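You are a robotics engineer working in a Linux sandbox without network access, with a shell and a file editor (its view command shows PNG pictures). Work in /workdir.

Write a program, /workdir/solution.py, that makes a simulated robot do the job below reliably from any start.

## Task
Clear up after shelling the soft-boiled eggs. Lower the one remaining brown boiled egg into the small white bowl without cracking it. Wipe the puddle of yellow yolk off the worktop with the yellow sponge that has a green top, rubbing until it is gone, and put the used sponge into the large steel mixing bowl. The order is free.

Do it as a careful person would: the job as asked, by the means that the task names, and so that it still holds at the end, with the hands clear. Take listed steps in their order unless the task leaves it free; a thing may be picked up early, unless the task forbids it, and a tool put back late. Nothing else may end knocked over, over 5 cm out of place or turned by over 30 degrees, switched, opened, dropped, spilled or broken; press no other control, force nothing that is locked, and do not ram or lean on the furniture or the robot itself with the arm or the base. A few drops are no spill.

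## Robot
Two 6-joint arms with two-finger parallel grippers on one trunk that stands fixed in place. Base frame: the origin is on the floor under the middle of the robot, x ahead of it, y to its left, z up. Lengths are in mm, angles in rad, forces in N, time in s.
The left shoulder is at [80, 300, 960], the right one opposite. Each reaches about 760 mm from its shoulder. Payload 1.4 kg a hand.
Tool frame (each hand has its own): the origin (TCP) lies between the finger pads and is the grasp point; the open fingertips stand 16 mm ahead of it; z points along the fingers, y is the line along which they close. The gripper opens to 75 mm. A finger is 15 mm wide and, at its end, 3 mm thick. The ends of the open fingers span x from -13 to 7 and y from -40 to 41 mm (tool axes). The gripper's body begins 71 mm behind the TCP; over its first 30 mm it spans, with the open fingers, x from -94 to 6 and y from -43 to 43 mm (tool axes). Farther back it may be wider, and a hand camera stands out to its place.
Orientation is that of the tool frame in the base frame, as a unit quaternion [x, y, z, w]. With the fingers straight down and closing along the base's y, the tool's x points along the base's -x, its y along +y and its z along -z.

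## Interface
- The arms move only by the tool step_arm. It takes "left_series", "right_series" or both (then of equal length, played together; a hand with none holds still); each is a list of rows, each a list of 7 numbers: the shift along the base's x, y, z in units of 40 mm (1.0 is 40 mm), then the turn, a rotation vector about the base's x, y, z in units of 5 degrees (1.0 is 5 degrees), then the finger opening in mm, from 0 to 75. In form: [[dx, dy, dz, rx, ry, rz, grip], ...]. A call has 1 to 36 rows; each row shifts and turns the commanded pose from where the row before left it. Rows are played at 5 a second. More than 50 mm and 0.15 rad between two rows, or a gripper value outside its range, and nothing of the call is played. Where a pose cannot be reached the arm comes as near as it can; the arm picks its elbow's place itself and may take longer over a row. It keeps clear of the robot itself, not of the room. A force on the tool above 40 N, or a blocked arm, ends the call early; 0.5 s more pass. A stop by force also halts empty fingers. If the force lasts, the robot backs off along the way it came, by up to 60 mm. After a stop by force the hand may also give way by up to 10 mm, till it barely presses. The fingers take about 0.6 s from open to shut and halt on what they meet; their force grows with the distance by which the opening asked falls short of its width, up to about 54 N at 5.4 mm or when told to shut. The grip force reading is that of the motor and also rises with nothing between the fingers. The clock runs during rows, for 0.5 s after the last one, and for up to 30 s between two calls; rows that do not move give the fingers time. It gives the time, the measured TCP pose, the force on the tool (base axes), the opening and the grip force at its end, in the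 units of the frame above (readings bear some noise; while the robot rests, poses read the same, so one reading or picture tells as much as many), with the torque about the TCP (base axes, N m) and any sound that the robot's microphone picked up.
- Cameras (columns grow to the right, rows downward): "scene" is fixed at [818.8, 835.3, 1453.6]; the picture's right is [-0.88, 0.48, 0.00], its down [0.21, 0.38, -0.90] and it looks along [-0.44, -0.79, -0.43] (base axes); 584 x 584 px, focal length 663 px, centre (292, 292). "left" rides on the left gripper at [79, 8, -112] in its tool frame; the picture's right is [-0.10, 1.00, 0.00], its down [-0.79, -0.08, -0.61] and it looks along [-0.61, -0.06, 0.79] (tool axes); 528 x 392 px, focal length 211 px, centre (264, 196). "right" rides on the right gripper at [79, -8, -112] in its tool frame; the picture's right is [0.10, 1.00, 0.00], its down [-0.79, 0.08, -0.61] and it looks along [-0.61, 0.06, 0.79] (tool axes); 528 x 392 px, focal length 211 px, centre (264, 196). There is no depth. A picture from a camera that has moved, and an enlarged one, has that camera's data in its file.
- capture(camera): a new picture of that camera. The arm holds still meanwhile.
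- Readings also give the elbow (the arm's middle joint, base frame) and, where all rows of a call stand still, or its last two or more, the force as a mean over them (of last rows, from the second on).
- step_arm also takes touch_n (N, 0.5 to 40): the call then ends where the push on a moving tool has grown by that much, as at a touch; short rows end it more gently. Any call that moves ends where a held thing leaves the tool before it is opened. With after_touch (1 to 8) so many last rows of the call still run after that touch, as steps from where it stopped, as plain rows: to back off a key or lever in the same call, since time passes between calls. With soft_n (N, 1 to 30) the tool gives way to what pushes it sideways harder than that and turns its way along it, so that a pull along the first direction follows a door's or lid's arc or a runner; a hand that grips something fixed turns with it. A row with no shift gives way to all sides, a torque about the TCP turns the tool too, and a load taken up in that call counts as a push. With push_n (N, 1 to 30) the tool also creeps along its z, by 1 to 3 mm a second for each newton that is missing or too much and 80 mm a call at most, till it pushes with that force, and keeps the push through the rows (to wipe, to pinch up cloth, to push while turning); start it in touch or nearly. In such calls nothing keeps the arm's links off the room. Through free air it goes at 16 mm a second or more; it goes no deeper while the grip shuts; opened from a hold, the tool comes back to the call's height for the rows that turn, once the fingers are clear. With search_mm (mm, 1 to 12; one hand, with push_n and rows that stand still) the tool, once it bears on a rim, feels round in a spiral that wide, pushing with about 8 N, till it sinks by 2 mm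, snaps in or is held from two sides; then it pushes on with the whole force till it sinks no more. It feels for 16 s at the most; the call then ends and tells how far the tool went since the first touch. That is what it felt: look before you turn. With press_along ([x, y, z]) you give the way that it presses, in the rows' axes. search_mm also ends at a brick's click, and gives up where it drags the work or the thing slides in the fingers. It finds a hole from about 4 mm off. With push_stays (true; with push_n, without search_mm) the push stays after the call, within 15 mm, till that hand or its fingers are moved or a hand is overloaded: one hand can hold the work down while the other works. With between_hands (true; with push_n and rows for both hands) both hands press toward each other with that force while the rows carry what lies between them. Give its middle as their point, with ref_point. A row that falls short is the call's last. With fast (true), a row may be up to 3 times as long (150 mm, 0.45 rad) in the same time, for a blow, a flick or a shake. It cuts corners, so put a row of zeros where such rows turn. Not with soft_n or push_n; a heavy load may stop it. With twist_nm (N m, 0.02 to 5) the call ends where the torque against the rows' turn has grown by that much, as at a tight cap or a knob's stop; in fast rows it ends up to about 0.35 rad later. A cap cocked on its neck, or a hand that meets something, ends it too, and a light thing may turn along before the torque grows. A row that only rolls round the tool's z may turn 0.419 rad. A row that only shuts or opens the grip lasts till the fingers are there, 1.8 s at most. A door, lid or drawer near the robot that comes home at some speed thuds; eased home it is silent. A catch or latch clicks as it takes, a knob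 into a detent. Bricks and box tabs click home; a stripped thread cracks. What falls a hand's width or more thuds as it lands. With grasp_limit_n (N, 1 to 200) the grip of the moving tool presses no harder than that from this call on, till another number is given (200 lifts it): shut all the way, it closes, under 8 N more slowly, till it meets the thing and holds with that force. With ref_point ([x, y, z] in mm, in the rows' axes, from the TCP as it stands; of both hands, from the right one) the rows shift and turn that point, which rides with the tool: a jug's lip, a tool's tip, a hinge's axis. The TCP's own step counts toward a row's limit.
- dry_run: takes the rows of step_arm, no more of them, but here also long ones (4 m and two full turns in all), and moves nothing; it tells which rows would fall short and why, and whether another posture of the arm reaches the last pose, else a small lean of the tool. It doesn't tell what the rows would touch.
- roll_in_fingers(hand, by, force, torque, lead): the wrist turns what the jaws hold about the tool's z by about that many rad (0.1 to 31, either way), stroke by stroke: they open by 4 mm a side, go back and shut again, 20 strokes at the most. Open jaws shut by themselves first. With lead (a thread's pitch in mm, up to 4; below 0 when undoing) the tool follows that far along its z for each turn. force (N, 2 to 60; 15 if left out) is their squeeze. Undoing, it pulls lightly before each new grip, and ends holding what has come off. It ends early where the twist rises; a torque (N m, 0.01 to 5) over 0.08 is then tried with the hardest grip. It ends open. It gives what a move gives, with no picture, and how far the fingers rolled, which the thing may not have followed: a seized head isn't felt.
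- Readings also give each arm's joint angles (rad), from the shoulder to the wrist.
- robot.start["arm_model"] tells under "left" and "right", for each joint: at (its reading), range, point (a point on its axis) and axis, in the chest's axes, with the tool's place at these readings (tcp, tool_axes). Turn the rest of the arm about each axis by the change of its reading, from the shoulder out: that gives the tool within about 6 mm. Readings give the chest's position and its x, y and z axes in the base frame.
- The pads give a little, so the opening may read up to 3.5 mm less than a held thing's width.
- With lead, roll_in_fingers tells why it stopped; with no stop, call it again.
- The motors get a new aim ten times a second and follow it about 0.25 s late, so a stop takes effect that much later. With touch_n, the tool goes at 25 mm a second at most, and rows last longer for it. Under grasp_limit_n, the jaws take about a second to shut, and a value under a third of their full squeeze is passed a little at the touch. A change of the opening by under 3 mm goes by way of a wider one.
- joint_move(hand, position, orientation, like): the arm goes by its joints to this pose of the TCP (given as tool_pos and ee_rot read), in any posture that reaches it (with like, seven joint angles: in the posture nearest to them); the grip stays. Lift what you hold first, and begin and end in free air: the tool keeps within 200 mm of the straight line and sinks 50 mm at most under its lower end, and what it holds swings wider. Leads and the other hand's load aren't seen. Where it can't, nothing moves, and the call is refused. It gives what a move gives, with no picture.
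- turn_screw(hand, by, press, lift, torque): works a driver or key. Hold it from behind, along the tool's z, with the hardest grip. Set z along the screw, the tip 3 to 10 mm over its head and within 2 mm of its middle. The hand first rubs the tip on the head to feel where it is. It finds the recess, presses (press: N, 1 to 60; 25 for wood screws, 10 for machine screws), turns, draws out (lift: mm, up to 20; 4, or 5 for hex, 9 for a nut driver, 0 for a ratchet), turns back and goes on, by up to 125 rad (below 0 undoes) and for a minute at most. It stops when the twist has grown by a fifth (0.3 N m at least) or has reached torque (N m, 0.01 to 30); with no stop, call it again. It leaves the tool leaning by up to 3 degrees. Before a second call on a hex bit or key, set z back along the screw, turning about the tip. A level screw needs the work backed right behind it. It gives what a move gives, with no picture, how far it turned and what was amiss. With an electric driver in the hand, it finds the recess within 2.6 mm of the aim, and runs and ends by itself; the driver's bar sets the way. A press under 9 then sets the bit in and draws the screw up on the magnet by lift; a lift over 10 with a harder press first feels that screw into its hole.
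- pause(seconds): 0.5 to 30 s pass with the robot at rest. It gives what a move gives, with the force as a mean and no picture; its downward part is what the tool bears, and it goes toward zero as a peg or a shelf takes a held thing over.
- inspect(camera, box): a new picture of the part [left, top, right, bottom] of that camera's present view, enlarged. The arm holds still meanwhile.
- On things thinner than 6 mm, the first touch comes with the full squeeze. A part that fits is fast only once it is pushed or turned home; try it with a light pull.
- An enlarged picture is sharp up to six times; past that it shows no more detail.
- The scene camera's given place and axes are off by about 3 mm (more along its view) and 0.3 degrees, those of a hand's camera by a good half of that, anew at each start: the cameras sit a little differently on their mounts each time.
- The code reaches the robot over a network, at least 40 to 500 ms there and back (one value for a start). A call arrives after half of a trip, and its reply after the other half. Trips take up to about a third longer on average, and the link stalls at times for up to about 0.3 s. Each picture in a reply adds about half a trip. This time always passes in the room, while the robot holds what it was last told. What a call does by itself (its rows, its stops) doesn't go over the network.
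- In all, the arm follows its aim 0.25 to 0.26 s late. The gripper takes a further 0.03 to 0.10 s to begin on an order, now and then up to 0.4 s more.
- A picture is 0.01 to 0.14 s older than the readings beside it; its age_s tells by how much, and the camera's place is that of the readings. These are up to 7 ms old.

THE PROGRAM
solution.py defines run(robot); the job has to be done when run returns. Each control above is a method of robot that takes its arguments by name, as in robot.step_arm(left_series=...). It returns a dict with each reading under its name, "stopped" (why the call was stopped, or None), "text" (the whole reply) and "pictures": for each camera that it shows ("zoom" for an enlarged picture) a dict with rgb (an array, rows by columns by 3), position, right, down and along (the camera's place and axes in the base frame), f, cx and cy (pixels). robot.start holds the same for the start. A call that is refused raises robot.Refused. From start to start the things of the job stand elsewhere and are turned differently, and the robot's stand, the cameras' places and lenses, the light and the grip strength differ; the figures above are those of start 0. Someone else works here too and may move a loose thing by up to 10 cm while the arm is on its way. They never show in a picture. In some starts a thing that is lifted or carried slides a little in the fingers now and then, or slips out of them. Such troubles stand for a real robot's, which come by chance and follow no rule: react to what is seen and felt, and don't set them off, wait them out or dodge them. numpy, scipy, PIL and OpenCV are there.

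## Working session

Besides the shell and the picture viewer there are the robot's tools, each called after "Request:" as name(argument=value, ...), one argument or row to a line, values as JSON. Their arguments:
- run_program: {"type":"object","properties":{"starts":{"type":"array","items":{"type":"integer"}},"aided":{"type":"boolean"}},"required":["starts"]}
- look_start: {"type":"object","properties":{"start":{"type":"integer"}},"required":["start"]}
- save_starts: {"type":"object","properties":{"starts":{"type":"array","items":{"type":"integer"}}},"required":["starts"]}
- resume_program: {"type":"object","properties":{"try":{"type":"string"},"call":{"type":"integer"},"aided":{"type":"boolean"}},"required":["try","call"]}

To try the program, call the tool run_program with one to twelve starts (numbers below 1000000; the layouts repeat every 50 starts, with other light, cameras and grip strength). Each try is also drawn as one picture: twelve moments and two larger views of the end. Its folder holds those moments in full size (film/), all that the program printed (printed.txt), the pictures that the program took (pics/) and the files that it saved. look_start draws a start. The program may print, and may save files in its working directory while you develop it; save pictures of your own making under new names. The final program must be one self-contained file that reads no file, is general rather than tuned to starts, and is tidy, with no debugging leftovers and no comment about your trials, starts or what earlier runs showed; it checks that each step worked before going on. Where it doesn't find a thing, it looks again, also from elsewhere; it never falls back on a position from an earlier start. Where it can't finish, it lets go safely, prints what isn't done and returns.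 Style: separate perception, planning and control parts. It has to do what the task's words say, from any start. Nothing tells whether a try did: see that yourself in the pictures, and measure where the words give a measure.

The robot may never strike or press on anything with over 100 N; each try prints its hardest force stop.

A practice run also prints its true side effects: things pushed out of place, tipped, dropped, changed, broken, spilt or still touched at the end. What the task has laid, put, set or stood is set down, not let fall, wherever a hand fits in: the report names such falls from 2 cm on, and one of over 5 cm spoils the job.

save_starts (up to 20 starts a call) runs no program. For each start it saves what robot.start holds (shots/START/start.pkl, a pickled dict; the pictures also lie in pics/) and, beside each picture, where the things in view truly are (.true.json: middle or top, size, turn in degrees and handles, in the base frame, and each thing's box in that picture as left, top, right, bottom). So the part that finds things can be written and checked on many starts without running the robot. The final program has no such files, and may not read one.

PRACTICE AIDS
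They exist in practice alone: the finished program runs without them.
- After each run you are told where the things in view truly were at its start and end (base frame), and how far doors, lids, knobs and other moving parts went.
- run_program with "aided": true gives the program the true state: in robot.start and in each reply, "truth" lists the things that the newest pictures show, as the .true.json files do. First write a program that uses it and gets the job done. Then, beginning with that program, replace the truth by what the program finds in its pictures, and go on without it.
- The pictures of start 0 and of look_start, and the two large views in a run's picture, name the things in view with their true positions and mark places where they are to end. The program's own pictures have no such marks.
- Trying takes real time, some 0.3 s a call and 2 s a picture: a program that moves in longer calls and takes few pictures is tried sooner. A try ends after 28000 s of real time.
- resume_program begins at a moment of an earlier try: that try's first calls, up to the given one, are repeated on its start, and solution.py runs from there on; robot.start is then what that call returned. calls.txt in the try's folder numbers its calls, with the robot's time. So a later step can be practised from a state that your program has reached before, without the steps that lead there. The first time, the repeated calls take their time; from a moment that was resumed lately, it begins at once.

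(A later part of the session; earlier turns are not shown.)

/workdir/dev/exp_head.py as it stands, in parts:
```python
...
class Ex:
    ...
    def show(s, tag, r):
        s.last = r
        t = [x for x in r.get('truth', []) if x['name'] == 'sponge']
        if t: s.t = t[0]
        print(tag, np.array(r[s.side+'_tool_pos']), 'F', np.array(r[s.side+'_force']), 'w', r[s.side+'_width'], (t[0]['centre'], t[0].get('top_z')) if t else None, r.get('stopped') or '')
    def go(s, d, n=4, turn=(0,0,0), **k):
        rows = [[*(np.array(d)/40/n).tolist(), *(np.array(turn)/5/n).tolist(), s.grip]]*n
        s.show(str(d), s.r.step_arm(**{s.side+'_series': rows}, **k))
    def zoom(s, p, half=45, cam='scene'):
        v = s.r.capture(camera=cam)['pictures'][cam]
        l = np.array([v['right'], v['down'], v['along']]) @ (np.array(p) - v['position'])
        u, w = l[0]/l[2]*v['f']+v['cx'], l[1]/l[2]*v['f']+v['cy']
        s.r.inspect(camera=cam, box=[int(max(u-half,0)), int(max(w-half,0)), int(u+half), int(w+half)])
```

```bash
cd /workdir && grep -n -E "pinch|nudge|!!|see sponge|pull" runs/027_start24/log.txt | cut -c1-200 | sed -n 1,110p
```

```text
25:!! Setback: the egg is no longer in view
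55:!! Setback: the bowl stood too near the egg
148:  see sponge locate [684.4 -58.1 912.9] 129 err [ 0.4  3.9 -8.1] -5
164:  see sponge sight [685.8 -57.4 920.3] 134 err [ 1.8  4.6 -0.7] 1
166:nudge 10.98 (np.float64(52.0), np.float64(0.0)) 0.00 [-82.6   0.    0. ] 30.00
167:137 r wait<open<nudge 2 [ 633.5  -79.6 1033.3] h21 t54 lag [ 0  2 -5] F2 w32.0 0.0 | [684 -62 921] y-46 940.0 tool [ 60  -2 109] 
168:139 r travel<nudge 8 [ 659.9  -68.7 1004.2] h21 t53 lag [ 0  1 -6] F6 w32.0 0.0 | [684 -62 921] y-46 940.0 tool [51 -3 70] 
169:141 r reach<nudge 7 [672.4 -62.2 963.9] h21 t52 lag [ 2  2 -4] F14 w32.0 0.0 | [684 -62 921] y-46 940.0 tool [27 -4 35] 
170:143 r nudge<make_grippable 5 [680.6 -59.7 944.3] h21 t54 lag [ -4   0 -15] F13 w32.0 0.1 | [686 -60 917] y-50 934.0 tool [19 -2 20] 
171:147 r nudge<make_grippable 15 [590.3 -63.8 923.6] h50 t52 lag [-2 -1  6] F6 w32.0 0.0 | [683 -63 921] y-46 939.0 tool [-35 -71  49] 
172:148 r shift<nudge 3 [590.1 -63.5 923.3] h50 t52 lag [-1 -1  6] F6 w32.0 0.0 | [683 -63 922] y-45 940.0 tool [-36 -71  47] 
173:150 r shift<nudge 7 [589.6 -64.5 988.4] h51 t51 lag [0 0 6] F3 w32.0 0.1 | [683 -63 922] y-45 940.0 tool [ 14 -71  89] 
174:151 r wait<open<nudge 2 [589.7 -64.2 991.4] h51 t51 lag [0 0 3] F4 w75.0 0.0 | [683 -63 922] y-45 940.0 tool [ 17 -71  90] 
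178:  see sponge sight [686.6 -59.  920.8] 137 err [ 3.6  4.  -1.2] 2
182:  see sponge sight [686.8 -61.6 920.8] 133 err [ 3.8  1.4 -1.2] -2
183:pinch -16.00 51.00 35.26 2.05
184:pinch -16.00 51.00 35.26 2.05
189:  see sponge stage 0 [684.5 -60.1 922.7] 138 err [1.5 2.9 0.7] 3
190:pinch -20.00 54.00 36.49 1.58
198:  see sponge stage 1 [680.1 -61.  924.5] 143 err [-2.9  2.   2.5] 8
199:pinch -12.00 51.00 36.19 1.21
207:  see sponge stage 1 [682.7 -64.7 923.9] 143 err [-0.3 -1.7  1.9] 8
208:pinch -12.00 51.00 36.61 1.10
216:  see sponge stage 1 [685.1 -64.2 923.9] 142 err [ 2.1 -1.2  1.9] 7
217:pinch -12.00 51.00 36.35 1.25
218:167 r reach<pinch 7 [653.6 -57.8 951. ] h8 t52 lag [ 0 -2 -7] F9 w75.0 0.1 | [683 -63 921] y-46 939.0 tool [  6 -10  41] 
223:179 r wait<close<pull_free 2 [656.9 -49.8 942.4] h10 t53 lag [ -2  -8 -14] F7 w3.2 10.6 | [687 -71 919] y-40 937.0 tool [  3 -26  35] 
224:180 r wait<close<pull_free 2 [656.9 -49.8 942.5] h10 t53 lag [ -2  -8 -14] F6 w3.2 10.6 | [687 -71 919] y-40 937.0 tool [  3 -26  35] 
225:182 r shift<pull 10 [606.6 -68.9 965.6] h6 t54 lag [-21  11   3] F16 w3.0 10.7 | [662 -85 928] y-17 961.0 tool [ -1 -22  65] 
226:184 r shift<pull 2 [599.5 -69.6 970.4] h6 t54 lag [-24  12   4] F19 w3.0 9.4 | [657 -85 930] y-16 966.0 tool [  0 -21  69] 
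227:185 r shift<pull 2 [594.4 -71.  975.3] h5 t55 lag [-30  13   5] F17 w3.0 9.0 | [654 -85 932] y-15 972.0 tool [  2 -19  72] 
228:186 r shift<pull 2 [588.  -73.1 979.9] h5 t55 lag [-34  15   6] F20 w3.0 9.4 | [650 -86 935] y-14 976.0 tool [  2 -18  75] 
229:187 r shift<pull 2 [ 554.2  -54.1 1000.6] h8 t54 lag [-10  -4  -8] F3 w0.0 41.1 | [688 -66 930] y-43 955.0 tool [-20 -31 147] {'stopped in row 2 (right hand)': 'the held thing left the tool; the c
230:!! Setback: stopped in row 2 (right hand): the held thing left the tool; the commanded pose is now the measured one
240:  see sponge locate [688.3 -54.8 915.4] 128 err [  1.3  11.2 -13.6] -9
248:  see sponge sight [691.7 -65.4 927.9] 138 err [ 4.7  0.6 -1.1] 1
250:nudge 12.45 (np.float64(55.0), np.float64(-80.0)) 0.00 [-143.5  -40.     0. ] 0.00
251:198 r wait<open<nudge 2 [ 635.5  -74.6 1033.1] h21 t56 lag [ 2  0 -5] F6 w0.0 40.3 | [687 -66 929] y-43 952.0 tool [ 58 -11 100] 
252:202 r travel<nudge 16 [ 680.2  -71.8 1019.6] h93 t55 lag [ 1  1 -6] F9 w0.0 40.2 | [687 -66 929] y-43 952.0 tool [10 69 58] 
253:204 r reach<nudge 7 [681.5 -71.  971.7] h93 t55 lag [ 1  2 -4] F3 w0.0 39.9 | [687 -66 929] y-43 952.0 tool [ 3 31 30] 
254:206 r nudge<make_grippable 5 [681.6 -69.4 946.7] h93 t56 lag [  0   1 -10] F3 w0.0 39.8 | [686 -67 921] y-40 941.0 tool [ 3 18 19] 
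255:211 r nudge<make_grippable 22 [ 528.9 -110.7  931.7] h95 t54 lag [0 0 5] F4 w0.0 39.8 | [687 -67 929] y-42 952.0 tool [ -1 -95 134] 
256:213 r shift<nudge 7 [ 528.  -110.8  994.2] h94 t54 lag [1 0 8] F4 w0.0 40.0 | [687 -67 929] y-42 952.0 tool [  8 -45 171] 
257:215 r wait<open<nudge 2 [ 527.7 -111.5  995.4] h94 t54 lag [1 1 7] F3 w74.8 0.1 | [687 -67 929] y-42 952.0 tool [  6 -44 173] 
265:  see sponge sight [697.1 -63.2 922.7] -39 err [10.1  3.8 -6.3] 3
273:  see sponge sight [691.4 -65.6 928.2] -42 err [ 4.4  1.4 -0.8] 0
274:pinch -16.00 54.00 36.13 1.25
275:pinch -16.00 54.00 36.13 1.25
284:  see sponge stage 0 [683.6 -65.2 932.5] 147 err [-3.4  1.8  3.5] 9
285:pinch -8.00 54.00 36.14 1.23
293:  see sponge stage 1 [673.9 -61.1 933.5] 44 err [-13.1   5.9   4.5] 86
294:pinch 12.00 54.00 44.95 0.00
303:  see sponge stage 0 [660.5 -77.6 938.5] 51 err [-26.5 -10.6   9.5] -88
304:pinch 20.00 54.00 47.04 0.02
312:  see sponge stage 1 [679.3 -84.3 931.7] 12 err [ -7.7 -17.3   2.7] 53
313:pinch -16.00 54.00 52.00 0.00
322:  see sponge stage 0 [692.4 -62.1 928.1] 138 err [ 5.4  4.9 -0.9] 0
323:pinch -16.00 54.00 36.24 1.33
331:  see sponge stage 1 [671.5 -54.4 932.3] 34 err [-15.5  12.6   3.3] 76
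332:pinch 4.00 54.00 52.02 0.00
341:  see sponge stage 0 [668.9 -83.2 937.8] -3 err [-18.1 -16.2   8.8] 39
342:pinch -16.00 54.00 51.03 0.00
350:  see sponge stage 1 [689.3 -63.9 929.7] 142 err [2.3 3.1 0.7] 4
351:pinch -12.00 54.00 36.01 1.26
360:  see sponge stage 0 [668.1 -57.8 935.6] 38 err [-18.9   9.2   6.6] 80
361:pinch 12.00 54.00 50.11 0.00
369:  see sponge stage 1 [670.7 -87.7 935.8] 6 err [-16.3 -20.7   6.8] 48
370:pinch -16.00 54.00 49.07 0.00
379:  see sponge stage 0 [692.4 -62.  929.3] 137 err [5.4 5.  0.3] -1
380:pinch -16.00 54.00 35.92 1.43
381:!! Setback: the sponge does not keep still
391:  see sponge locate [688.1 -55.1 915.3] 129 err [  1.1  11.9 -13.7] -9
399:  see sponge sight [691.7 -65.5 928.1] -43 err [ 4.7  1.5 -0.9] -1
401:nudge 12.63 (np.float64(55.0), np.float64(-80.0)) 0.00 [-143.5  -40.     0. ] 0.00
402:268 r wait<open<nudge 2 [ 634.6  -73.8 1030.6] h21 t56 lag [ 2 -1 -3] F2 w0.0 41.1 | [687 -67 929] y-42 952.0 tool [ 56 -13  99] 
403:272 r travel<nudge 16 [ 680.6  -72.4 1015.7] h92 t55 lag [ 1  2 -2] F4 w0.0 40.3 | [687 -67 929] y-42 952.0 tool [10 66 56] 
404:274 r reach<nudge 7 [682.1 -70.7 973.8] h92 t55 lag [ 0  2 -2] F3 w0.0 40.5 | [687 -67 929] y-42 952.0 tool [ 4 33 30] 
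405:276 r nudge<make_grippable 5 [681.9 -69.1 949.8] h92 t56 lag [ -1   1 -10] F4 w0.0 41.0 | [688 -67 924] y-40 944.0 tool [ 3 17 20] 
406:281 r nudge<make_grippable 22 [ 527.5 -110.3  933.6] h94 t54 lag [ 0 -1  6] F6 w0.0 40.8 | [687 -68 929] y-40 951.0 tool [  1 -94 136] 
407:282 r shift<nudge 3 [ 527.4 -110.   934.7] h94 t54 lag [0 0 5] F2 w0.0 41.0 | [687 -68 929] y-40 951.0 tool [  1 -93 137] 
408:284 r shift<nudge 7 [ 527.  -110.9  994.8] h94 t54 lag [ 1  0 10] F3 w0.0 40.7 | [687 -68 929] y-40 951.0 tool [  9 -45 172] 
409:286 r wait<open<nudge 2 [ 526.4 -111.1  996.8] h94 t54 lag [1 1 8] F2 w75.0 0.1 | [687 -68 929] y-40 951.0 tool [  8 -44 174] 
417:  see sponge sight [696.6 -63.6 921.8] 141 err [ 9.6  4.4 -7.2] 1
425:  see sponge sight [691.  -67.  927.7] 139 err [ 4.   1.  -1.3] -1
426:pinch -16.00 54.00 36.49 1.14
427:pinch -16.00 54.00 36.49 1.14
436:  see sponge stage 0 [682.6 -65.9 932.6] 147 err [-4.4  2.1  3.6] 7
437:pinch -8.00 51.00 36.20 1.21
445:  see sponge stage 1 [664.5 -77.9 937.9] -13 err [-22.5  -9.9   8.9] 27
446:pinch -24.00 54.00 50.88 0.00
455:  see sponge stage 0 [680.6 -65.7 933.3] 148 err [-6.4  2.3  4.3] 9
456:pinch -8.00 51.00 36.10 1.24
464:  see sponge stage 1 [666.5 -76.5 937.1] 165 err [-20.5  -8.5   8.1] 26
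465:pinch -24.00 54.00 45.01 0.00
474:  see sponge stage 0 [680.  -66.  933.8] 148 err [-7.   2.   4.8] 8
475:pinch -8.00 51.00 36.14 1.23
483:  see sponge stage 1 [667.2 -63.  935.5] 39 err [-19.8   5.    6.5] 79
484:pinch 12.00 54.00 50.44 0.00
493:  see sponge stage 0 [693.8 -64.  927.7] -38 err [ 6.8  4.  -1.3] 2
494:pinch -12.00 54.00 36.20 1.21
502:  see sponge stage 1 [690.8 -63.  928.6] -41 err [ 3.8  5.  -0.4] -1
503:pinch -16.00 54.00 36.15 1.26
511:  see sponge stage 1 [671.3 -54.9 932.5] 34 err [-15.7  13.1   3.5] 74
512:pinch 4.00 54.00 52.04 0.00
521:  see sponge stage 0 [692.8 -66.4 930. ] 147 err [5.8 1.6 1. ] 7
522:pinch -8.00 54.00 36.53 1.12
530:  see sponge stage 1 [667.9 -60.7 934.1] 43 err [-19.1   7.3   5.1] 84
531:pinch 12.00 54.00 49.08 0.00
532:!! Setback: the sponge does not keep still
542:  see sponge locate [687.7 -56.6 915.5] 130 err [  0.7  11.4 -13.5] -9
```

```bash
cd /workdir && sed -n '184,216p;276,345p' runs/027_start24/log.txt | grep -E "view|likeness|see" | cut -c1-120; cat vm.py; cat dev/st.py; cat dev/load.py
```

```text
  view 24 hover offsets [-0.4 -0.4 -0.3 -3.6]
sponge likeness 0.88 0
  see sponge stage 0 [684.5 -60.1 922.7] 138 err [1.5 2.9 0.7] 3
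  view 25 hover offsets [-0.4 -0.4 -0.3 -3.6]
sponge likeness 0.84 0
sponge likeness 0.79 0
sponge likeness 0.53 1
sponge likeness 0.41 2
sponge likeness 0.28 3
  see sponge stage 1 [680.1 -61.  924.5] 143 err [-2.9  2.   2.5] 8
  view 26 hover offsets [-0.4 -0.4 -0.3 -3.6]
sponge likeness 0.84 0
sponge likeness 0.84 0
sponge likeness 0.58 1
sponge likeness 0.44 2
sponge likeness 0.26 3
  see sponge stage 1 [682.7 -64.7 923.9] 143 err [-0.3 -1.7  1.9] 8
  view 27 hover offsets [-0.4 -0.4 -0.3 -3.6]
sponge likeness 0.83 0
sponge likeness 0.83 0
sponge likeness 0.58 1
sponge likeness 0.42 2
sponge likeness 0.28 3
  see sponge stage 1 [685.1 -64.2 923.9] 142 err [ 2.1 -1.2  1.9] 7
  view 31 hover offsets [-0.4 -0.4 -0.3 -3.6]
sponge likeness 0.78 0
sponge likeness 0.80 0
sponge likeness 0.00 1
sponge likeness 0.44 2
sponge likeness 0.00 3
  see sponge stage 0 [683.6 -65.2 932.5] 147 err [-3.4  1.8  3.5] 9
  view 32 hover offsets [-0.4 -0.4 -0.3 -3.6]
sponge likeness 0.68 0
sponge likeness 0.70 0
sponge likeness 0.58 1
sponge likeness 0.52 2
sponge likeness 0.16 3
  see sponge stage 1 [673.9 -61.1 933.5] 44 err [-13.1   5.9   4.5] 86
  view 33 hover offsets [-0.4 -0.4 -0.3 -3.6]
sponge likeness 0.64 0
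sponge likeness 0.74 0
sponge likeness 0.18 1
sponge likeness 0.49 2
sponge likeness 0.48 3
  see sponge stage 0 [660.5 -77.6 938.5] 51 err [-26.5 -10.6   9.5] -88
  view 34 hover offsets [-0.4 -0.4 -0.3 -3.6]
sponge likeness 0.80 0
sponge likeness 0.81 0
sponge likeness 0.00 1
sponge likeness 0.44 2
sponge likeness 0.00 3
  see sponge stage 1 [679.3 -84.3 931.7] 12 err [ -7.7 -17.3   2.7] 53
  view 35 hover offsets [-0.4 -0.4 -0.3 -3.6]
sponge likeness 0.83 0
sponge likeness 0.82 0
sponge likeness 0.43 1
sponge likeness 0.42 2
sponge likeness 0.23 3
  see sponge stage 0 [692.4 -62.1 928.1] 138 err [ 5.4  4.9 -0.9] 0
  view 36 hover offsets [-0.4 -0.4 -0.3 -3.6]
sponge likeness 0.66 0
sponge likeness 0.71 0
sponge likeness 0.60 1
sponge likeness 0.53 2
sponge likeness 0.15 3
  see sponge stage 1 [671.5 -54.4 932.3] 34 err [-15.5  12.6   3.3] 76
  view 37 hover offsets [-0.4 -0.4 -0.3 -3.6]
sponge likeness 0.66 0
sponge likeness 0.74 0
sponge likeness 0.48 1
sponge likeness 0.41 2
sponge likeness 0.17 3
  see sponge stage 0 [668.9 -83.2 937.8] -3 err [-18.1 -16.2   8.8] 39
  view 38 hover offsets [-0.4 -0.4 -0.3 -3.6]
sponge likeness 0.80 0
import sys,cv2,pickle,numpy as np
# vm.py OUT ncols width run:idx,idx ...
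out=sys.argv[1]; n=int(sys.argv[2]); W=int(sys.argv[3]); ims=[]
import glob
for a in sys.argv[4:]:
    r,ids=a.split(':'); r=r.split('_'); d=f'runs/{r[0]}_start{r[1]}'
    for i in ids.split(','):
        v=pickle.load(open(f'{d}/view{int(i):02d}.pkl','rb')); im=v['rgb'][...,::-1].copy()
        im=cv2.resize(im,(W,int(im.shape[0]*W/im.shape[1])),interpolation=cv2.INTER_AREA)
        cv2.putText(im,f"{r[0]}_{r[1]} {i} {v['tag']}",(3,14),0,0.45,(0,0,255),1); ims.append(im)
rows=[]
for i in range(0,len(ims),n):
    r=ims[i:i+n]; H=max(a.shape[0] for a in r)
    r=[np.pad(a,((0,H-a.shape[0]),(0,0),(0,0))) for a in r]
    while len(r)<n: r.append(r[0]*0)
    rows.append(np.hstack(r))
cv2.imwrite(out,np.vstack(rows))
import sys; MODE=sys.argv[1]; RUNS=sys.argv[2:]; sys.argv[1]='none'
exec(open('/workdir/dev/bt4.py').read())
def old(view, level=WORKTOP):
    height = level + SPONGE_HALF[2]
    fits = [fit_outline(view, [(mask, SCOURER_SURFACE)], height, lean=1.5) for mask in blobs(green_colour(view), 80) if may_lie_on_worktop(view, mask, height + 12, (28, 66))]
    return min(fits, key=lambda fit: fit[1], default=(None, math.inf))[0]
fm=lambda s,t:'--' if s is None else '%d,%d,%d;%d'%(*np.round(s.centre-t['centre']),round(wrap(s.yaw-spyaw(t),180)))+('' if s.axes[2,2]>.9 else f' UP{s.axes[2,2]:.0f}')
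if MODE=='scene':
    out=[]
    for i in range(40):
        st,T=shot(i); v=View(st['pictures']['scene']); s=find_sponge(v)
        out.append(f"{i}:{max(LAST[1:],default=0):.2f} {fm(s,T['sponge'])}")
    print(' | '.join(out))
else:
  for d in sorted(sum((glob.glob(f'runs/{r}') for r in RUNS),[])):
    out=[]
    for f in sorted(glob.glob(d+'/view*.pkl')):
        p=pickle.load(open(f,'rb'))
        if p['side']!='right' or p['held'] or p['tag'] not in('hover','sight_sponge','look_round') or len(out)>5: continue
        v,_=mkview(p); t=p['truth']['sponge']; s=find_sponge(v)
        out.append(f"{max(LAST[1:],default=0):.2f} {fm(s,t)} ({fm(old(v),t)})")
    print(d[5:],' | '.join(out))
import sys,pickle,json,glob
sys.path.insert(0,'/workdir/dev')
def note(*a): pass
exec(''.join(open(f'/workdir/src/{n}').read() for n in ('0_head.py','1_perc.py','2_plan.py')))
np.set_printoptions(precision=1,suppress=True,linewidth=200)
from data import *
def model_of(st,side):
    j=np.array(st["arm_model"][side]["point"])+st["chest position"]
    return ArmModel(np.array([*j[0,:2],j[1,2]]))
```

```bash
cd /workdir && python3 vm.py m.png 3 480 027_24:24,25,31,32,33,34; cat dev/bt4.py | head -40
```

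```text
exec(open('/workdir/dev/load.py').read())
import time
NM={WHITE_BOWL:'cereal bowl',STEEL_BOWL:'steel mixing bowl'}
LAST=[]
def note(*a): LAST[:]=a
def mkview(p):
    v=View(p); P,A=p['pose']
    v.clear&=~grown(v.silhouette(placed(np.vstack(hand_points(p['width'])),P,A)),6)
    th=None
    if p['held']:
        th=Thing(P+A@p['held'][0],A@p['held'][1])
        v.clear&=~grown(v.silhouette((EGG_SURFACE if p['side']=='left' else SPONGE_SURFACE)@th.axes.T+th.centre),6)
    return v,th
if sys.argv[1]=='scene':
  for s in NM:
    out=[]
    for i in range(40):
        st,T=shot(i); v=View(st['pictures']['scene']); c=np.array(T[NM[s]]['centre'])
        t=time.time(); f=find_bowl(v,s,np.array([565,330*np.sign(c[1])]),300); t=time.time()-t
        out.append(f"{i}:{LAST[1]:.2f}/{LAST[2]:.2f} "+('--' if f is None else f'{flat_distance(f,c):.0f}'))
    print(s.name,' '.join(out),t)
if sys.argv[1]=='hand':
    for d in sorted(glob.glob('runs/01[03]_*')):
        cnt={}; out=[]
        for f in sorted(glob.glob(d+'/view*.pkl')):
            p=pickle.load(open(f,'rb'))
            if p['tag'] not in('sight_bowl','set_down','lies_in','look_round'): continue
            k=(p['tag'],p['side']); cnt[k]=cnt.get(k,0)+1
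            if cnt[k]>(6 if 'start9' in d else 3): continue
            s=WHITE_BOWL if p['side']=='left' else STEEL_BOWL; c=np.array(p['truth'][NM[s]]['centre'])
            v,th=mkview(p); LAST[:]=[0,0,0]
            g=find_bowl(v,s,np.array([565,330*np.sign(c[1])]),300,p['level'],8)
            out.append(f"{f[-6:-4]}{p['side'][0]}{p['tag'][:2]}:{LAST[1]:.2f}/{LAST[2]:.2f} "+('--' if g is None else f'{flat_distance(g,c):.0f}'))
        print(d[5:],' '.join(out))
if sys.argv[1]=='egg':
    for d in sorted(glob.glob('runs/01[03]_*')):
        out=[]
        for f in sorted(glob.glob(d+'/view*.pkl')):
            p=pickle.load(open(f,'rb'))
            if p['side']!='left' or not p['held'] or p['rgb'].shape[1]!=528 or p['f']>300: continue
```

View /workdir/m.png

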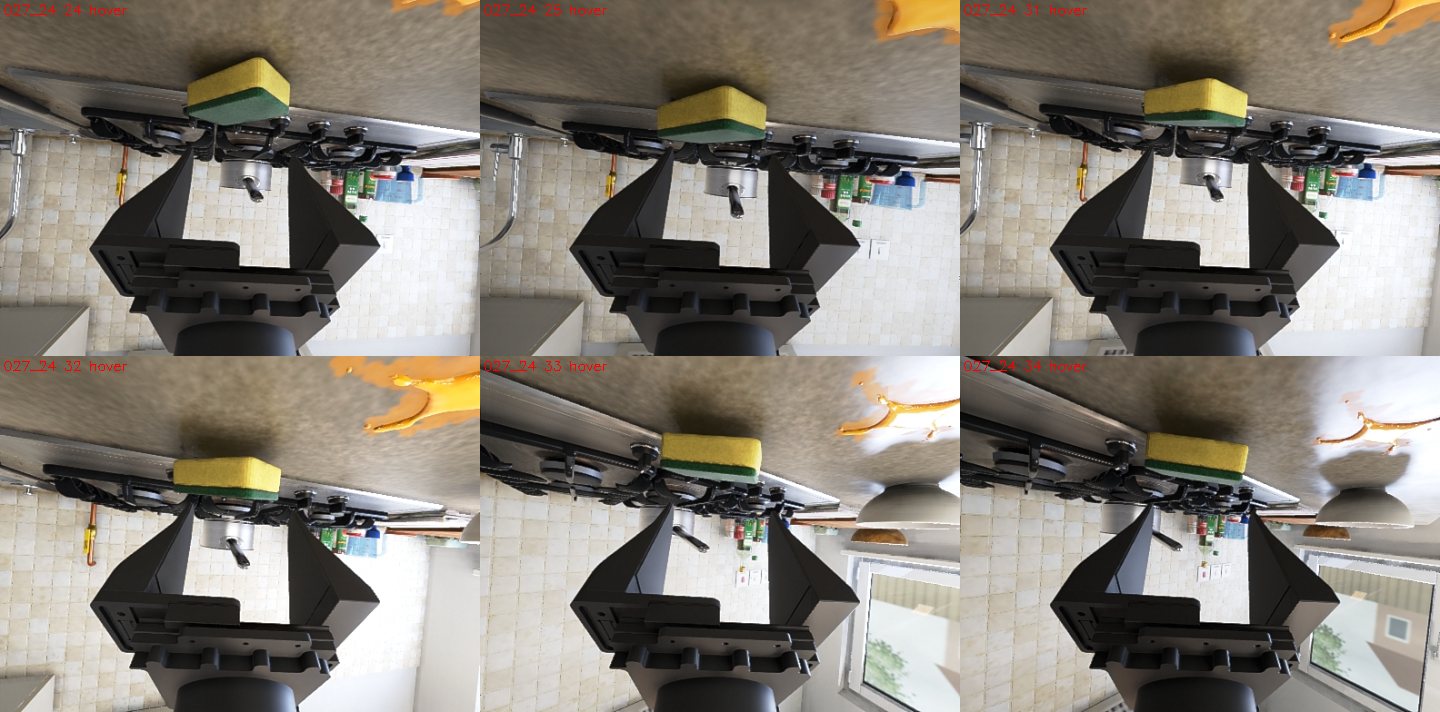

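```bash
cd /workdir && for r in 022_start24 022_start13; do echo == $r; grep -n -E "^pinch|!!|pull|<pinch|see sponge stage" runs/$r/log.txt | cut -c1-170 | sed -n 1,32p; done; echo; sed -n 217,224p runs/027_start24/log.txt | cut -c1-170
```

```text
== 022_start24
58:pinch -20.00 54.00 36.51 1.62
59:pinch -20.00 54.00 36.51 1.62
63:  see sponge stage 0 [686.4 -60.  922.7] 138 err [3.4 3.  0.7] 3
64:pinch -12.00 51.00 35.63 1.58
71:  see sponge stage 1 [685.1 -64.  923.5] 141 err [ 2.1 -1.   1.5] 6
72:pinch -12.00 51.00 35.61 1.41
79:  see sponge stage 1 [684.5 -64.5 924.2] -37 err [ 1.5 -1.5  2.2] 9
80:pinch -12.00 51.00 36.44 1.18
81:56 r reach<pinch 7 [651.8 -60.2 939.1] h8 t51 lag [ 2 -1 -5] F9 w74.5 0.1 | [684 -63 922] y-45 940.0 tool [-6 -7 35] 
84:65 r wait<close<pull_free 2 [654.9 -53.  942.7] h9 t52 lag [ -2  -7 -10] F9 w3.0 17.9 | [689 -61 921] y-41 948.0 tool [ -3 -14  39] 
85:66 r wait<close<pull_free 2 [654.9 -52.9 943.1] h9 t52 lag [ -2  -7 -10] F3 w3.0 17.9 | [689 -61 921] y-41 948.0 tool [ -2 -14  39] 
86:68 r shift<pull 7 [621.2 -64.4 954.5] h8 t52 lag [-11   5   3] F10 w2.5 14.6 | [672 -77 923] y-27 953.0 tool [ -5 -19  58] 
87:69 r shift<pull 2 [615.  -66.2 960.2] h7 t53 lag [-16   6   4] F16 w2.5 14.2 | [668 -79 926] y-25 958.0 tool [ -3 -19  61] 
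88:70 r shift<pull 2 [607.9 -68.9 965.8] h7 t53 lag [-19   9   4] F13 w2.5 14.7 | [663 -80 929] y-23 965.0 tool [ -2 -17  65] 
89:71 r shift<pull 2 [602.2 -70.3 970.6] h6 t54 lag [-24  10   5] F15 w2.5 14.6 | [659 -81 932] y-21 970.0 tool [ -1 -17  67] 
90:72 r shift<pull 2 [596.2 -71.5 975. ] h6 t54 lag [-28  12   7] F17 w2.5 14.5 | [656 -81 934] y-20 975.0 tool [ -1 -16  71] 
91:74 r shift<pull 2 [590.1 -73.7 980. ] h6 t55 lag [-32  14   8] F19 w2.5 14.0 | [652 -82 937] y-18 981.0 tool [  0 -14  75] 
92:75 r shift<pull 2 [583.8 -75.  984.9] h5 t55 lag [-36  15   9] F25 w2.5 14.2 | [648 -82 940] y-16 986.0 tool [  1 -13  78] 
93:76 r shift<pull 2 [576.9 -75.6 989.2] h5 t55 lag [-40  16  11] F26 w2.3 14.0 | [644 -82 942] y-16 990.0 tool [  1 -12  81] 
94:77 r shift<pull 2 [570.1 -75.6 992.6] h4 t56 lag [-43  16  13] F30 w2.3 14.0 | [640 -82 944] y-13 993.0 tool [  1 -12  85] 
95:78 r shift<pull 2 [562.6 -75.9 995.6] h4 t56 lag [-46  16  16] F28 w2.3 13.7 | [635 -82 945] y-12 996.0 tool [  2 -11  88] 
96:79 r shift<pull 2 [ 507.1  -57.3 1024.1] h9 t52 lag [-1 -3 -6] F0 w2.1 12.1 | [549 -62 981] y-29 1028.0 tool [  9 -11  59] 
97:82 r travel<pull_free 11 [574.5 -82.8 997.7] h53 t51 lag [ 1  0 -3] F11 w2.1 11.8 | [610 -58 954] y12 1001.0 tool [  8 -14  59] 
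98:84 r reach<pull_free 8 [578.7 -80.7 948.7] h54 t52 lag [ -2  -2 -11] F3 w1.8 11.4 | [624 -59 924] y6 952.0 tool [ -8 -23  50] 
99:86 r wait<open<pull_free 2 [577.9 -80.3 945.8] h54 t52 lag [-1 -3 -8] F4 w74.5 0.0 | [638 -66 917] y25 933.0 tool [ -6 -40  55] 
100:88 r pull_free<make_grippable 7 [575.2 -82.1 985.5] h54 t50 lag [ 0 -1  7] F1 w74.5 0.0 | [638 -66 916] y26 932.0 tool [ 21 -42  83] 
109:  see sponge stage 0 [638.9 -65.3 916.1] 26 err [0.9 0.7 0.1] 1
113:  see sponge stage 1 [639.6 -65.1 916.2] 26 err [1.6 0.9 0.2] 1
191:!! NOT done: lowering the egg into the white bowl
== 022_start13
35:pinch 0.00 39.00 44.09 0.23
36:pinch 0.00 39.00 44.09 0.23
40:  see sponge stage 0 [582.4  18.5 921.2] 43 err [2.4 5.5 5.2] 0
41:pinch 0.00 39.00 43.95 0.23
45:  see sponge stage 1 [582.8  19.2 920.6] 43 err [2.8 6.2 4.6] 0
46:pinch 0.00 39.00 42.95 0.30
47:44 r reach<pinch 8 [566.5   2.9 924.4] h31 t39 lag [ 2  0 -6] F7 w74.8 0.1 | [580  13 916] y43 932.0 tool [-8  2 17] 
50:49 r wait<close<pull_free 2 [572.4   9.  941.9] h32 t41 lag [ -4  -5 -17] F4 w6.5 42.3 | [584  14 921] y39 948.0 tool [ 4 -2 24] 
51:50 r wait<close<pull_free 2 [572.5   9.1 942. ] h32 t41 lag [ -4  -5 -17] F4 w6.5 42.5 | [584  14 921] y39 948.0 tool [ 5 -2 24] 
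52:52 r shift<pull 7 [547.2  10.2 949.2] h30 t42 lag [-21   2   0] F11 w6.2 40.8 | [565  13 925] y34 954.0 tool [ 4 -6 29] 
53:53 r shift<pull 2 [542.8   9.9 953.7] h29 t42 lag [-27   4   2] F15 w6.2 40.6 | [562  12 928] y32 958.0 tool [ 4 -7 31] 
54:54 r shift<pull 2 [538.2   9.7 957.8] h29 t43 lag [-33   6   4] F18 w6.2 39.9 | [559  12 931] y-30 961.0 tool [ 4 -7 33] 
55:55 r shift<pull 2 [534.2  10.6 962.6] h28 t43 lag [-39   7   5] F17 w5.9 40.0 | [555  12 935] y30 965.0 tool [ 5 -7 33] 
56:56 r shift<pull 2 [529.7  10.8 966.3] h27 t44 lag [-45   8   7] F22 w5.9 39.7 | [552  12 938] y-29 967.0 tool [ 5 -8 35] 
57:57 r shift<pull 2 [524.1  10.7 968.4] h27 t45 lag [-49  10  11] F24 w5.9 39.8 | [549  12 940] y-27 969.0 tool [ 4 -8 37] 
58:58 r shift<pull 2 [520.4  11.1 971.6] h26 t45 lag [-56  12  14] F24 w5.7 38.4 | [546  12 942] y-27 971.0 tool [ 5 -9 38] 
59:59 r shift<pull 2 [515.5  12.4 976.4] h25 t46 lag [-61  12  15] F26 w5.7 37.4 | [543  12 945] y-26 974.0 tool [  6 -10  40] 
60:60 r shift<pull 2 [509.7  12.7 979.4] h25 t46 lag [-65  14  18] F24 w5.4 37.5 | [539  12 947] y-25 977.0 tool [  5 -11  42] 
61:61 r shift<pull 2 [ 437.    32.6 1011.2] h32 t41 lag [-3 -5 -8] F1 w5.1 35.4 | [451  38 984] y36 1011.0 tool [ 7 -2 30] 
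62:63 r travel<pull_free 6 [500.5   4.5 995.2] h31 t39 lag [ 1  0 -4] F7 w5.1 35.5 | [514   9 969] y35 995.0 tool [ 6 -3 29] 
63:65 r reach<pull_free 8 [504.1   7.  945.1] h31 t40 lag [ -3  -3 -12] F2 w5.1 35.1 | [517  11 921] y34 946.0 tool [ 6 -3 27] 
64:67 r wait<open<pull_free 2 [504.1   6.9 945. ] h31 t40 lag [ -3  -3 -12] F2 w75.1 0.1 | [517  17 916] y40 932.0 tool [ 6  2 33] 
65:69 r pull_free<make_grippable 7 [501.3   4.8 991. ] h31 t39 lag [ 0 -1 -2] F5 w75.1 0.1 | [517  17 916] y40 932.0 tool [32  2 70] 
74:  see sponge stage 0 [517.7  23.4 919.8] 40 err [0.7 6.4 3.8] 0
78:  see sponge stage 1 [518.4  23.8 919.3] 40 err [1.4 6.8 3.3] 0
169:!! NOT done: lowering the egg into the white bowl

pinch -12.00 51.00 36.35 1.25
167 r reach<pinch 7 [653.6 -57.8 951. ] h8 t52 lag [ 0 -2 -7] F9 w75.0 0.1 | [683 -63 921] y-46 939.0 tool [  6 -10  41] 
168 r shift<settle 2 [653.4 -58.7 944.4] h8 t51 lag [ 1 -2 -9] F2 w75.0 0.1 | [683 -63 918] y-45 935.0 tool [ 3 -9 39] 
169 r shift<settle 2 [655.6 -58.8 939. ] h8 t52 lag [ -1  -1 -12] F5 w75.0 0.0 | [683 -63 917] y-46 935.0 tool [ 1 -8 34] 
170 r shift<settle 1 [656.6 -56.4 933.3] h8 t53 lag [ -4  -3 -11] F4 w75.0 0.0 | [684 -63 916] y-46 935.0 tool [ -2 -11  31] 
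173 r shift<close 3 [656.2 -58.3 938.5] h8 t52 lag [ -1   0 -10] F8 w75.0 0.0 | [684 -63 917] y-46 935.0 tool [ 1 -9 34] 
179 r wait<close<pull_free 2 [656.9 -49.8 942.4] h10 t53 lag [ -2  -8 -14] F7 w3.2 10.6 | [687 -71 919] y-40 937.0 tool [  3 -26  35] 
180 r wait<close<pull_free 2 [656.9 -49.8 942.5] h10 t53 lag [ -2  -8 -14] F6 w3.2 10.6 | [687 -71 919] y-40 937.0 tool [  3 -26  35] 
```

```bash
cd /workdir && for r in 027_start24 027_start39; do echo == $r; grep -n -E "!!|pull|<pinch" runs/$r/log.txt | cut -c1-220 | sed -n 12,62p; done
```

```text
== 027_start24
381:!! Setback: the sponge does not keep still
532:!! Setback: the sponge does not keep still
680:!! Setback: the sponge does not keep still
833:!! Setback: the sponge does not keep still
984:!! Setback: the sponge does not keep still
1123:583 r reach<pinch 7 [653.3 -54.2 943.2] h8 t54 lag [ 1 -1 -8] F7 w74.8 0.1 | [691 -64 924] y-45 943.0 tool [ -5 -15  40] 
1126:592 r wait<close<pull_free 2 [653.9 -55.4 941.9] h9 t54 lag [ 0 -2 -4] F3 w5.1 12.7 | [694 -64 921] y-45 947.0 tool [ -5 -15  43] 
1127:593 r wait<close<pull_free 2 [653.9 -55.4 942. ] h9 t54 lag [ 0 -2 -4] F3 w5.1 12.2 | [694 -64 921] y-45 947.0 tool [ -5 -15  43] 
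1128:596 r shift<pull 10 [604.7 -68.9 969.6] h6 t56 lag [-20  11   9] F17 w4.6 9.6 | [659 -75 936] y-24 976.0 tool [ -2 -12  63] 
1129:597 r shift<pull 2 [583.3 -59.5 979.8] h8 t55 lag [-9  2  4] F3 w0.0 41.0 | [688 -65 931] y-44 955.0 tool [-19 -19 113] {'stopped in row 2 (right hand)': 'the held thing left the tool; the commanded pose is now the 
1130:!! Setback: stopped in row 2 (right hand): the held thing left the tool; the commanded pose is now the measured one
1196:640 r reach<pinch 9 [661.2 -54.  934. ] h5 t54 lag [ 5 -2 -5] F12 w75.0 0.1 | [696 -65 923] y-41 939.0 tool [-11 -14  34] 
1199:649 r wait<close<pull_free 2 [664.6 -53.9 942.8] h5 t55 lag [ 0 -3 -8] F5 w6.4 11.9 | [698 -60 924] y-43 951.0 tool [-4 -9 38] 
1200:650 r wait<close<pull_free 2 [664.7 -53.9 942.9] h5 t55 lag [ 0 -3 -8] F5 w6.4 12.8 | [698 -60 924] y-43 951.0 tool [-3 -9 38] 
1201:653 r shift<pull 10 [614.7 -69.4 965.4] h2 t56 lag [-19  13   9] F9 w4.6 0.0 | [678 -84 927] y-22 956.0 tool [ -3 -17  73] 
1202:654 r shift<pull 2 [595.4 -55.9 962. ] h4 t53 lag [-10  -1  19] F5 w0.0 41.2 | [690 -91 931] y-15 955.0 tool [-29 -42  93] {'stopped in row 1 (right hand)': 'the held thing left the tool; the commanded pose is now t
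1203:!! Setback: stopped in row 1 (right hand): the held thing left the tool; the commanded pose is now the measured one
1208:!! NOT done: wiping up the yolk
1209:!! NOT done: putting the sponge into the steel bowl
== 027_start39
940:505 r shift<pull 2 [591.1 -85.2 984.3] h25 t57 lag [-35  12  17] F26 w0.3 53.1 | [654 -82 941] y-3 984.0 tool [  6 -22  73] 
941:506 r shift<pull 2 [585.7 -86.  987.4] h25 t58 lag [-40  13  20] F29 w0.2 52.6 | [651 -82 943] y-2 987.0 tool [  6 -21  76] 
942:507 r shift<pull 2 [579.5 -87.3 990.3] h24 t58 lag [-44  14  23] F31 w0.3 52.5 | [648 -83 944] y-2 988.0 tool [  6 -22  80] 
943:508 r shift<pull 2 [573.6 -87.7 993.3] h24 t58 lag [-49  14  26] F34 w0.3 53.2 | [645 -83 946] y-2 991.0 tool [  6 -22  83] 
944:509 r shift<pull 2 [592.5 -92.9 981.2] h22 t61 lag [-78  20  44] F14 w0.0 50.5 | [661 -86 938] y-0 979.0 tool [  7 -15  80] {'stops so far': '1, the hardest at 40 N', 'stopped in row 2 (right hand)': 'the force on th
945:!! Setback: stopped in row 2 (right hand): the force on the tool passed its limit at 40 N (the readings are from after the stop); the commanded pose is now the measured one
1082:!! Setback: the sponge does not keep still
1225:!! Setback: the sponge does not keep still
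1230:!! NOT done: wiping up the yolk
1231:!! NOT done: putting the sponge into the steel bowl
```

```bash
cd /workdir && ls runs | tail -32 | tr '\n' ' '; cat dev/exp_head.py; for r in runs/02[3-6]_*; do echo "== $r"; awk '/^class Ex/{f=1} f' $r/solution.py | awk '/^def run/{f=1} f' | head -30; done
```

```text
016_start17 017_start13 017_start18 017_start19 017_start20 017_start21 017_start22 017_start23 017_start24 017_start25 017_start26 018_start13 019_start13 020_start13 021_start13 022_start13 022_start24 022_start39 023_start39 024_start39 025_start39 026_start39 027_start24 027_start27 027_start28 027_start29 027_start30 027_start31 027_start32 027_start33 027_start34 027_start39 import numpy as np, math
from scipy.spatial.transform import Rotation
np.set_printoptions(precision=0, suppress=True, linewidth=200)
class Ex:
    def __init__(s, robot, side='right', grip=0.0):
        s.r, s.side, s.grip = robot, side, grip; s.show('start', robot.start)
    def show(s, tag, r):
        s.last = r
        t = [x for x in r.get('truth', []) if x['name'] == 'sponge']
        if t: s.t = t[0]
        print(tag, np.array(r[s.side+'_tool_pos']), 'F', np.array(r[s.side+'_force']), 'w', r[s.side+'_width'], (t[0]['centre'], t[0].get('top_z')) if t else None, r.get('stopped') or '')
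    def go(s, d, n=4, turn=(0,0,0), **k):
        rows = [[*(np.array(d)/40/n).tolist(), *(np.array(turn)/5/n).tolist(), s.grip]]*n
        s.show(str(d), s.r.step_arm(**{s.side+'_series': rows}, **k))
    def zoom(s, p, half=45, cam='scene'):
        v = s.r.capture(camera=cam)['pictures'][cam]
        l = np.array([v['right'], v['down'], v['along']]) @ (np.array(p) - v['position'])
        u, w = l[0]/l[2]*v['f']+v['cx'], l[1]/l[2]*v['f']+v['cy']
        s.r.inspect(camera=cam, box=[int(max(u-half,0)), int(max(w-half,0)), int(u+half), int(w+half)])
== runs/023_start39
def run(robot):
    e = Ex(robot)
    P = np.array([738,-56,902.]); aim = np.array([556,-46,981.]); R = np.linalg.norm(aim-P)
    e.zoom(P, 25)
    for az, el, r in ((25,22,0),(45,22,0),(0,22,0),(-25,22,0),(-45,22,0),(0,22,0),(0,8,0),(0,8,15),(0,45,0),(0,65,0),(0,22,0)):
        a, b = np.radians([az, el])
        new = P + (R+r)*np.array([-math.cos(a)*math.cos(b), -math.sin(a)*math.cos(b), math.sin(b)])
        print(az, el, end=' '); e.go(new-aim, 12); aim = new
        if e.last['stopped']: break
        if abs(az) == 45 or el in (65,): e.zoom(P, 25)
== runs/024_start39
def run(robot):
    e = Ex(robot)
    e.go((35,0,50), 8)
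    for i in range(12):
        e.go((-2,0,16), 3)
        if e.last['stopped'] or e.t['centre'][2] > 1030: break
== runs/025_start39
def run(robot):
    e = Ex(robot)
    e.go((20,20,50), 8)
    for i in range(14):
        e.go((-7,4,7), 3)
        if e.last['stopped'] or e.t['centre'][2] > 1000: break
== runs/026_start39
def run(robot):
    e = Ex(robot)
    print([k for k in robot.start])
    e.go((75,10,-30), 8)
    e.grip = 75.; e.go((0,0,0), 3)
    e.go((-60,0,80), 8)
    print('aim should be', np.array([556,-46,981.])+(15,10,50))
    print(robot.dry_run(right_series=[[0,0,0,0,0,0,75.]])['text'])
    print(robot.dry_run(right_series=[[20,0,0,0,0,0,75.]])['text'])
    r = robot.joint_move(hand='right', position=[540,-60,1050], orientation=list(e.last['right_ee_rot']))
    print(r['text'][:600]); e.show('jm', r)
    for d in ((0,0,30),(0,0,-30),(0,0,-30),(0,0,30),(30,0,0),(-30,0,0),(-30,0,0),(30,0,0)): e.go(d, 8)
```

```bash
cd /workdir && cat runs/023_start39/printed.txt | cut -c1-160; ls runs/023_start39 runs/023_start39/pics; wc -l runs/023_start39/calls.txt; grep -n "" runs/023_start39/calls.txt | tail -26 | cut -c1-100 | head -12
```

```text
start [600. -62. 970.] F [25.  4. -8.] w 3.6 ([651.0, -64.0, 940.0], 973.0) 
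25 22 [ 15. -88.  -5.] [ 606. -109.  971.] F [28. 12. -9.] w 3.6 ([653.0, -90.0, 942.0], 977.0) 
45 22 [ 37. -52.   0.] [ 626. -136.  973.] F [ 6.  9. -9.] w 3.6 ([666.0, -106.0, 943.0], 981.0) 
0 22 [-54. 130.   0.] [597. -70. 973.] F [ 11.  -2. -11.] w 3.6 ([649.0, -69.0, 943.0], 978.0) 
-25 22 [17. 78.  0.] [612. -24. 967.] F [ -1. -13.  -9.] w 3.6 ([659.0, -40.0, 938.0], 968.0) 
-45 22 [37. 52.  0.] [629.  -3. 963.] F [  4. -10.  -4.] w 3.6 ([672.0, -26.0, 935.0], 962.0) 
0 22 [ -54. -130.    0.] [588. -80. 970.] F [ 33.  10. -11.] w 3.6 ([643.0, -74.0, 941.0], 976.0) 
0 8 [-13.   0. -47.] [584. -79. 952.] F [28.  5. -7.] w 3.6 ([641.0, -74.0, 931.0], 964.0) 
0 8 [-15.   0.   2.] [576. -81. 957.] F [ 35.   7. -10.] w 3.6 ([636.0, -75.0, 934.0], 968.0) 
0 45 [ 71.   0. 111.] [612. -80. 998.] F [  6.  -1. -16.] w 3.6 ([658.0, -74.0, 958.0], 997.0) 
0 65 [57.  0. 40.] [ 635.  -78. 1010.] F [  2.  -0. -14.] w 3.6 ([673.0, -72.0, 964.0], 1006.0) 
0 22 [-100.    0. -106.] [602. -83. 967.] F [15.  5. -6.] w 3.6 ([653.0, -75.0, 940.0], 976.0) stopped in row 12 (right hand): the force on the tool passed its 
runs/023_start39:
calls.txt
film
film.png
pics
printed.txt
solution.py

runs/023_start39/pics:
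389_scene.json
389_scene.png
390_zoom.json
390_zoom.png
393_scene.json
393_scene.png
394_zoom.json
394_zoom.png
398_scene.json
398_scene.png
399_zoom.json
399_zoom.png
405_scene.json
405_scene.png
406_zoom.json
406_zoom.png
359 runs/023_start39/calls.txt
334:334 625.0 s step_arm
335:335 627.1 s step_arm
336:336 628.1 s step_arm
337:337 629.2 s step_arm
338:338 630.3 s step_arm
339:339 631.4 s step_arm
340:340 632.5 s step_arm
341:341 632.6 s capture
342:342 632.9 s inspect
343:343 636.1 s step_arm
344:344 639.2 s step_arm
345:345 639.3 s capture
```

```bash
cd /workdir && cp dev/exp_head.py solution.py && cat >> solution.py <<'E'
def run(robot):
    e = Ex(robot)
    P = np.array([738,-56,902.])
    e.go((-15,0,-25), 8)
    for i in range(3):
        e.show('pause', robot.pause(seconds=30)); e.go((0,0,0),1)
    e.zoom(P, 25)
    for i in range(3):
        rows=[[0,s*0.8,0,0,0,0,0.] for s in (1,-1,-1,1)*9]
        e.show('shake y', robot.step_arm(right_series=rows))
        if e.last['stopped']: return
    e.zoom(P, 25)
E
```

```text
(no output)
```

Request:
resume_program(
  try="022_start39",
  call=340,
  aided=true,
)

```text
start 39: the program ran to its end; ended at 754 s after 14 calls; force stops 0; side effects: sponge is still touched; picture: runs/028_start39/film.png
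truly, at the start (base frame, mm): boiled egg middle [560.0, 187.0, 920.0], turned -70.0 degrees; cereal bowl middle [605.0, 444.0, 934.0], turned 134.0 degrees; sponge middle [688.0, -67.0, 933.0]; steel mixing bowl middle [580.0, -381.0, 950.0], turned -82.0 degrees; back left burner knob middle [769.0, 147.0, 916.0], turned to 0.0 degrees (shut 0.0, open 150.0); back right burner knob middle [769.0, -117.0, 916.0], turned to 0.0 degrees (shut 0.0, open 150.0); front left burner knob middle [769.0, 81.0, 916.0], turned to 0.0 degrees (shut 0.0, open 150.0); top narrow unit drawer middle [790.0, 475.0, 778.0], slid to 0.0 (shut 0.0, open 660.0)
truly, at the end (base frame, mm): boiled egg middle [560.0, 187.0, 920.0], turned -70.0 degrees; cereal bowl middle [605.0, 444.0, 934.0], turned 134.0 degrees; sponge middle [645.0, -66.0, 938.0]; steel mixing bowl middle [580.0, -381.0, 950.0], turned -82.0 degrees; front right burner knob middle [769.0, -51.0, 916.0], turned to 0.0 degrees (shut 0.0, open 150.0); back right burner knob middle [769.0, -117.0, 916.0], turned to 0.0 degrees (shut 0.0, open 150.0); middle burner knob middle [769.0, 15.0, 916.0], turned to 0.0 degrees (shut 0.0, open 150.0); front left burner knob middle [769.0, 81.0, 916.0], turned to 0.0 degrees (shut 0.0, open 150.0); top wide unit pan drawer middle [786.0, -85.0, 775.0], slid to 0.0 (shut 0.0, open 660.0); back left burner knob middle [769.0, 147.0, 916.0], turned to 0.0 degrees (shut 0.0, open 150.0); medium burner cap middle [900.0, -191.0, 935.0], turned -90.0 degrees; medium burner crown middle [900.0, -190.0, 926.0], turned -90.0 degrees; small saucepan middle [939.0, 6.0, 996.0], turned -175.0 degrees; wok burner cap middle [1004.0, 14.0, 932.0], turned -90.0 degrees; small burner cap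 middle [898.0, 218.0, 935.0], turned -90.0 degrees; wok burner crown middle [1003.0, 15.0, 924.0], turned -90.0 degrees
truly, parts that move: back left burner knob turns from 0 (shut) to 150 (open) degrees: 0 at the start, 0 to 0 on the way, 0 at the end; back right burner knob turns from 0 (shut) to 150 (open) degrees: 0 at the start, 0 to 0 on the way, 0 at the end; front left burner knob turns from 0 (shut) to 150 (open) degrees: 0 at the start, 0 to 0 on the way, 0 at the end; top narrow unit drawer slides from 0 (shut) to 660 (open) mm: 0 at the start, 0 to 0 on the way, 0 at the end; front right burner knob turns from 0 (shut) to 150 (open) degrees: 0 at the start, 0 to 0 on the way, 0 at the end; middle burner knob turns from 0 (shut) to 150 (open) degrees: 0 at the start, 0 to 0 on the way, 0 at the end; top wide unit pan drawer slides from 0 (shut) to 660 (open) mm: 0 at the start, 0 to 0 on the way, 0 at the end
start [600. -62. 970.] F [25.  4. -8.] w 3.6 ([651.0, -64.0, 940.0], 973.0) 
(-15, 0, -25) [593. -63. 959.] F [26.  4. -7.] w 3.6 ([647.0, -64.0, 934.0], 965.0) 
pause [592. -62. 960.] F [23.  2. -7.] w 3.6 ([646.0, -64.0, 935.0], 967.0) 
(0, 0, 0) [592. -62. 960.] F [23.  4. -7.] w 3.6 ([646.0, -64.0, 935.0], 967.0) 
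pause [592. -62. 961.] F [22.  2. -8.] w 3.6 ([646.0, -64.0, 936.0], 968.0) 
(0, 0, 0) [592. -62. 961.] F [22.  1. -7.] w 3.6 ([646.0, -64.0, 936.0], 968.0) 
pause [592. -62. 962.] F [22.  2. -8.] w 3.6 ([646.0, -64.0, 936.0], 968.0) 
(0, 0, 0) [591. -62. 962.] F [22.  2. -8.] w 3.6 ([646.0, -64.0, 936.0], 968.0) 
shake y [588. -65. 966.] F [15. -3. -9.] w 3.6 ([644.0, -66.0, 940.0], 973.0) 
shake y [590. -65. 966.] F [14. -4. -9.] w 3.6 ([645.0, -66.0, 939.0], 973.0) 
shake y [589. -66. 965.] F [13. -5. -9.] w 3.2 ([645.0, -66.0, 939.0], 973.0)
```

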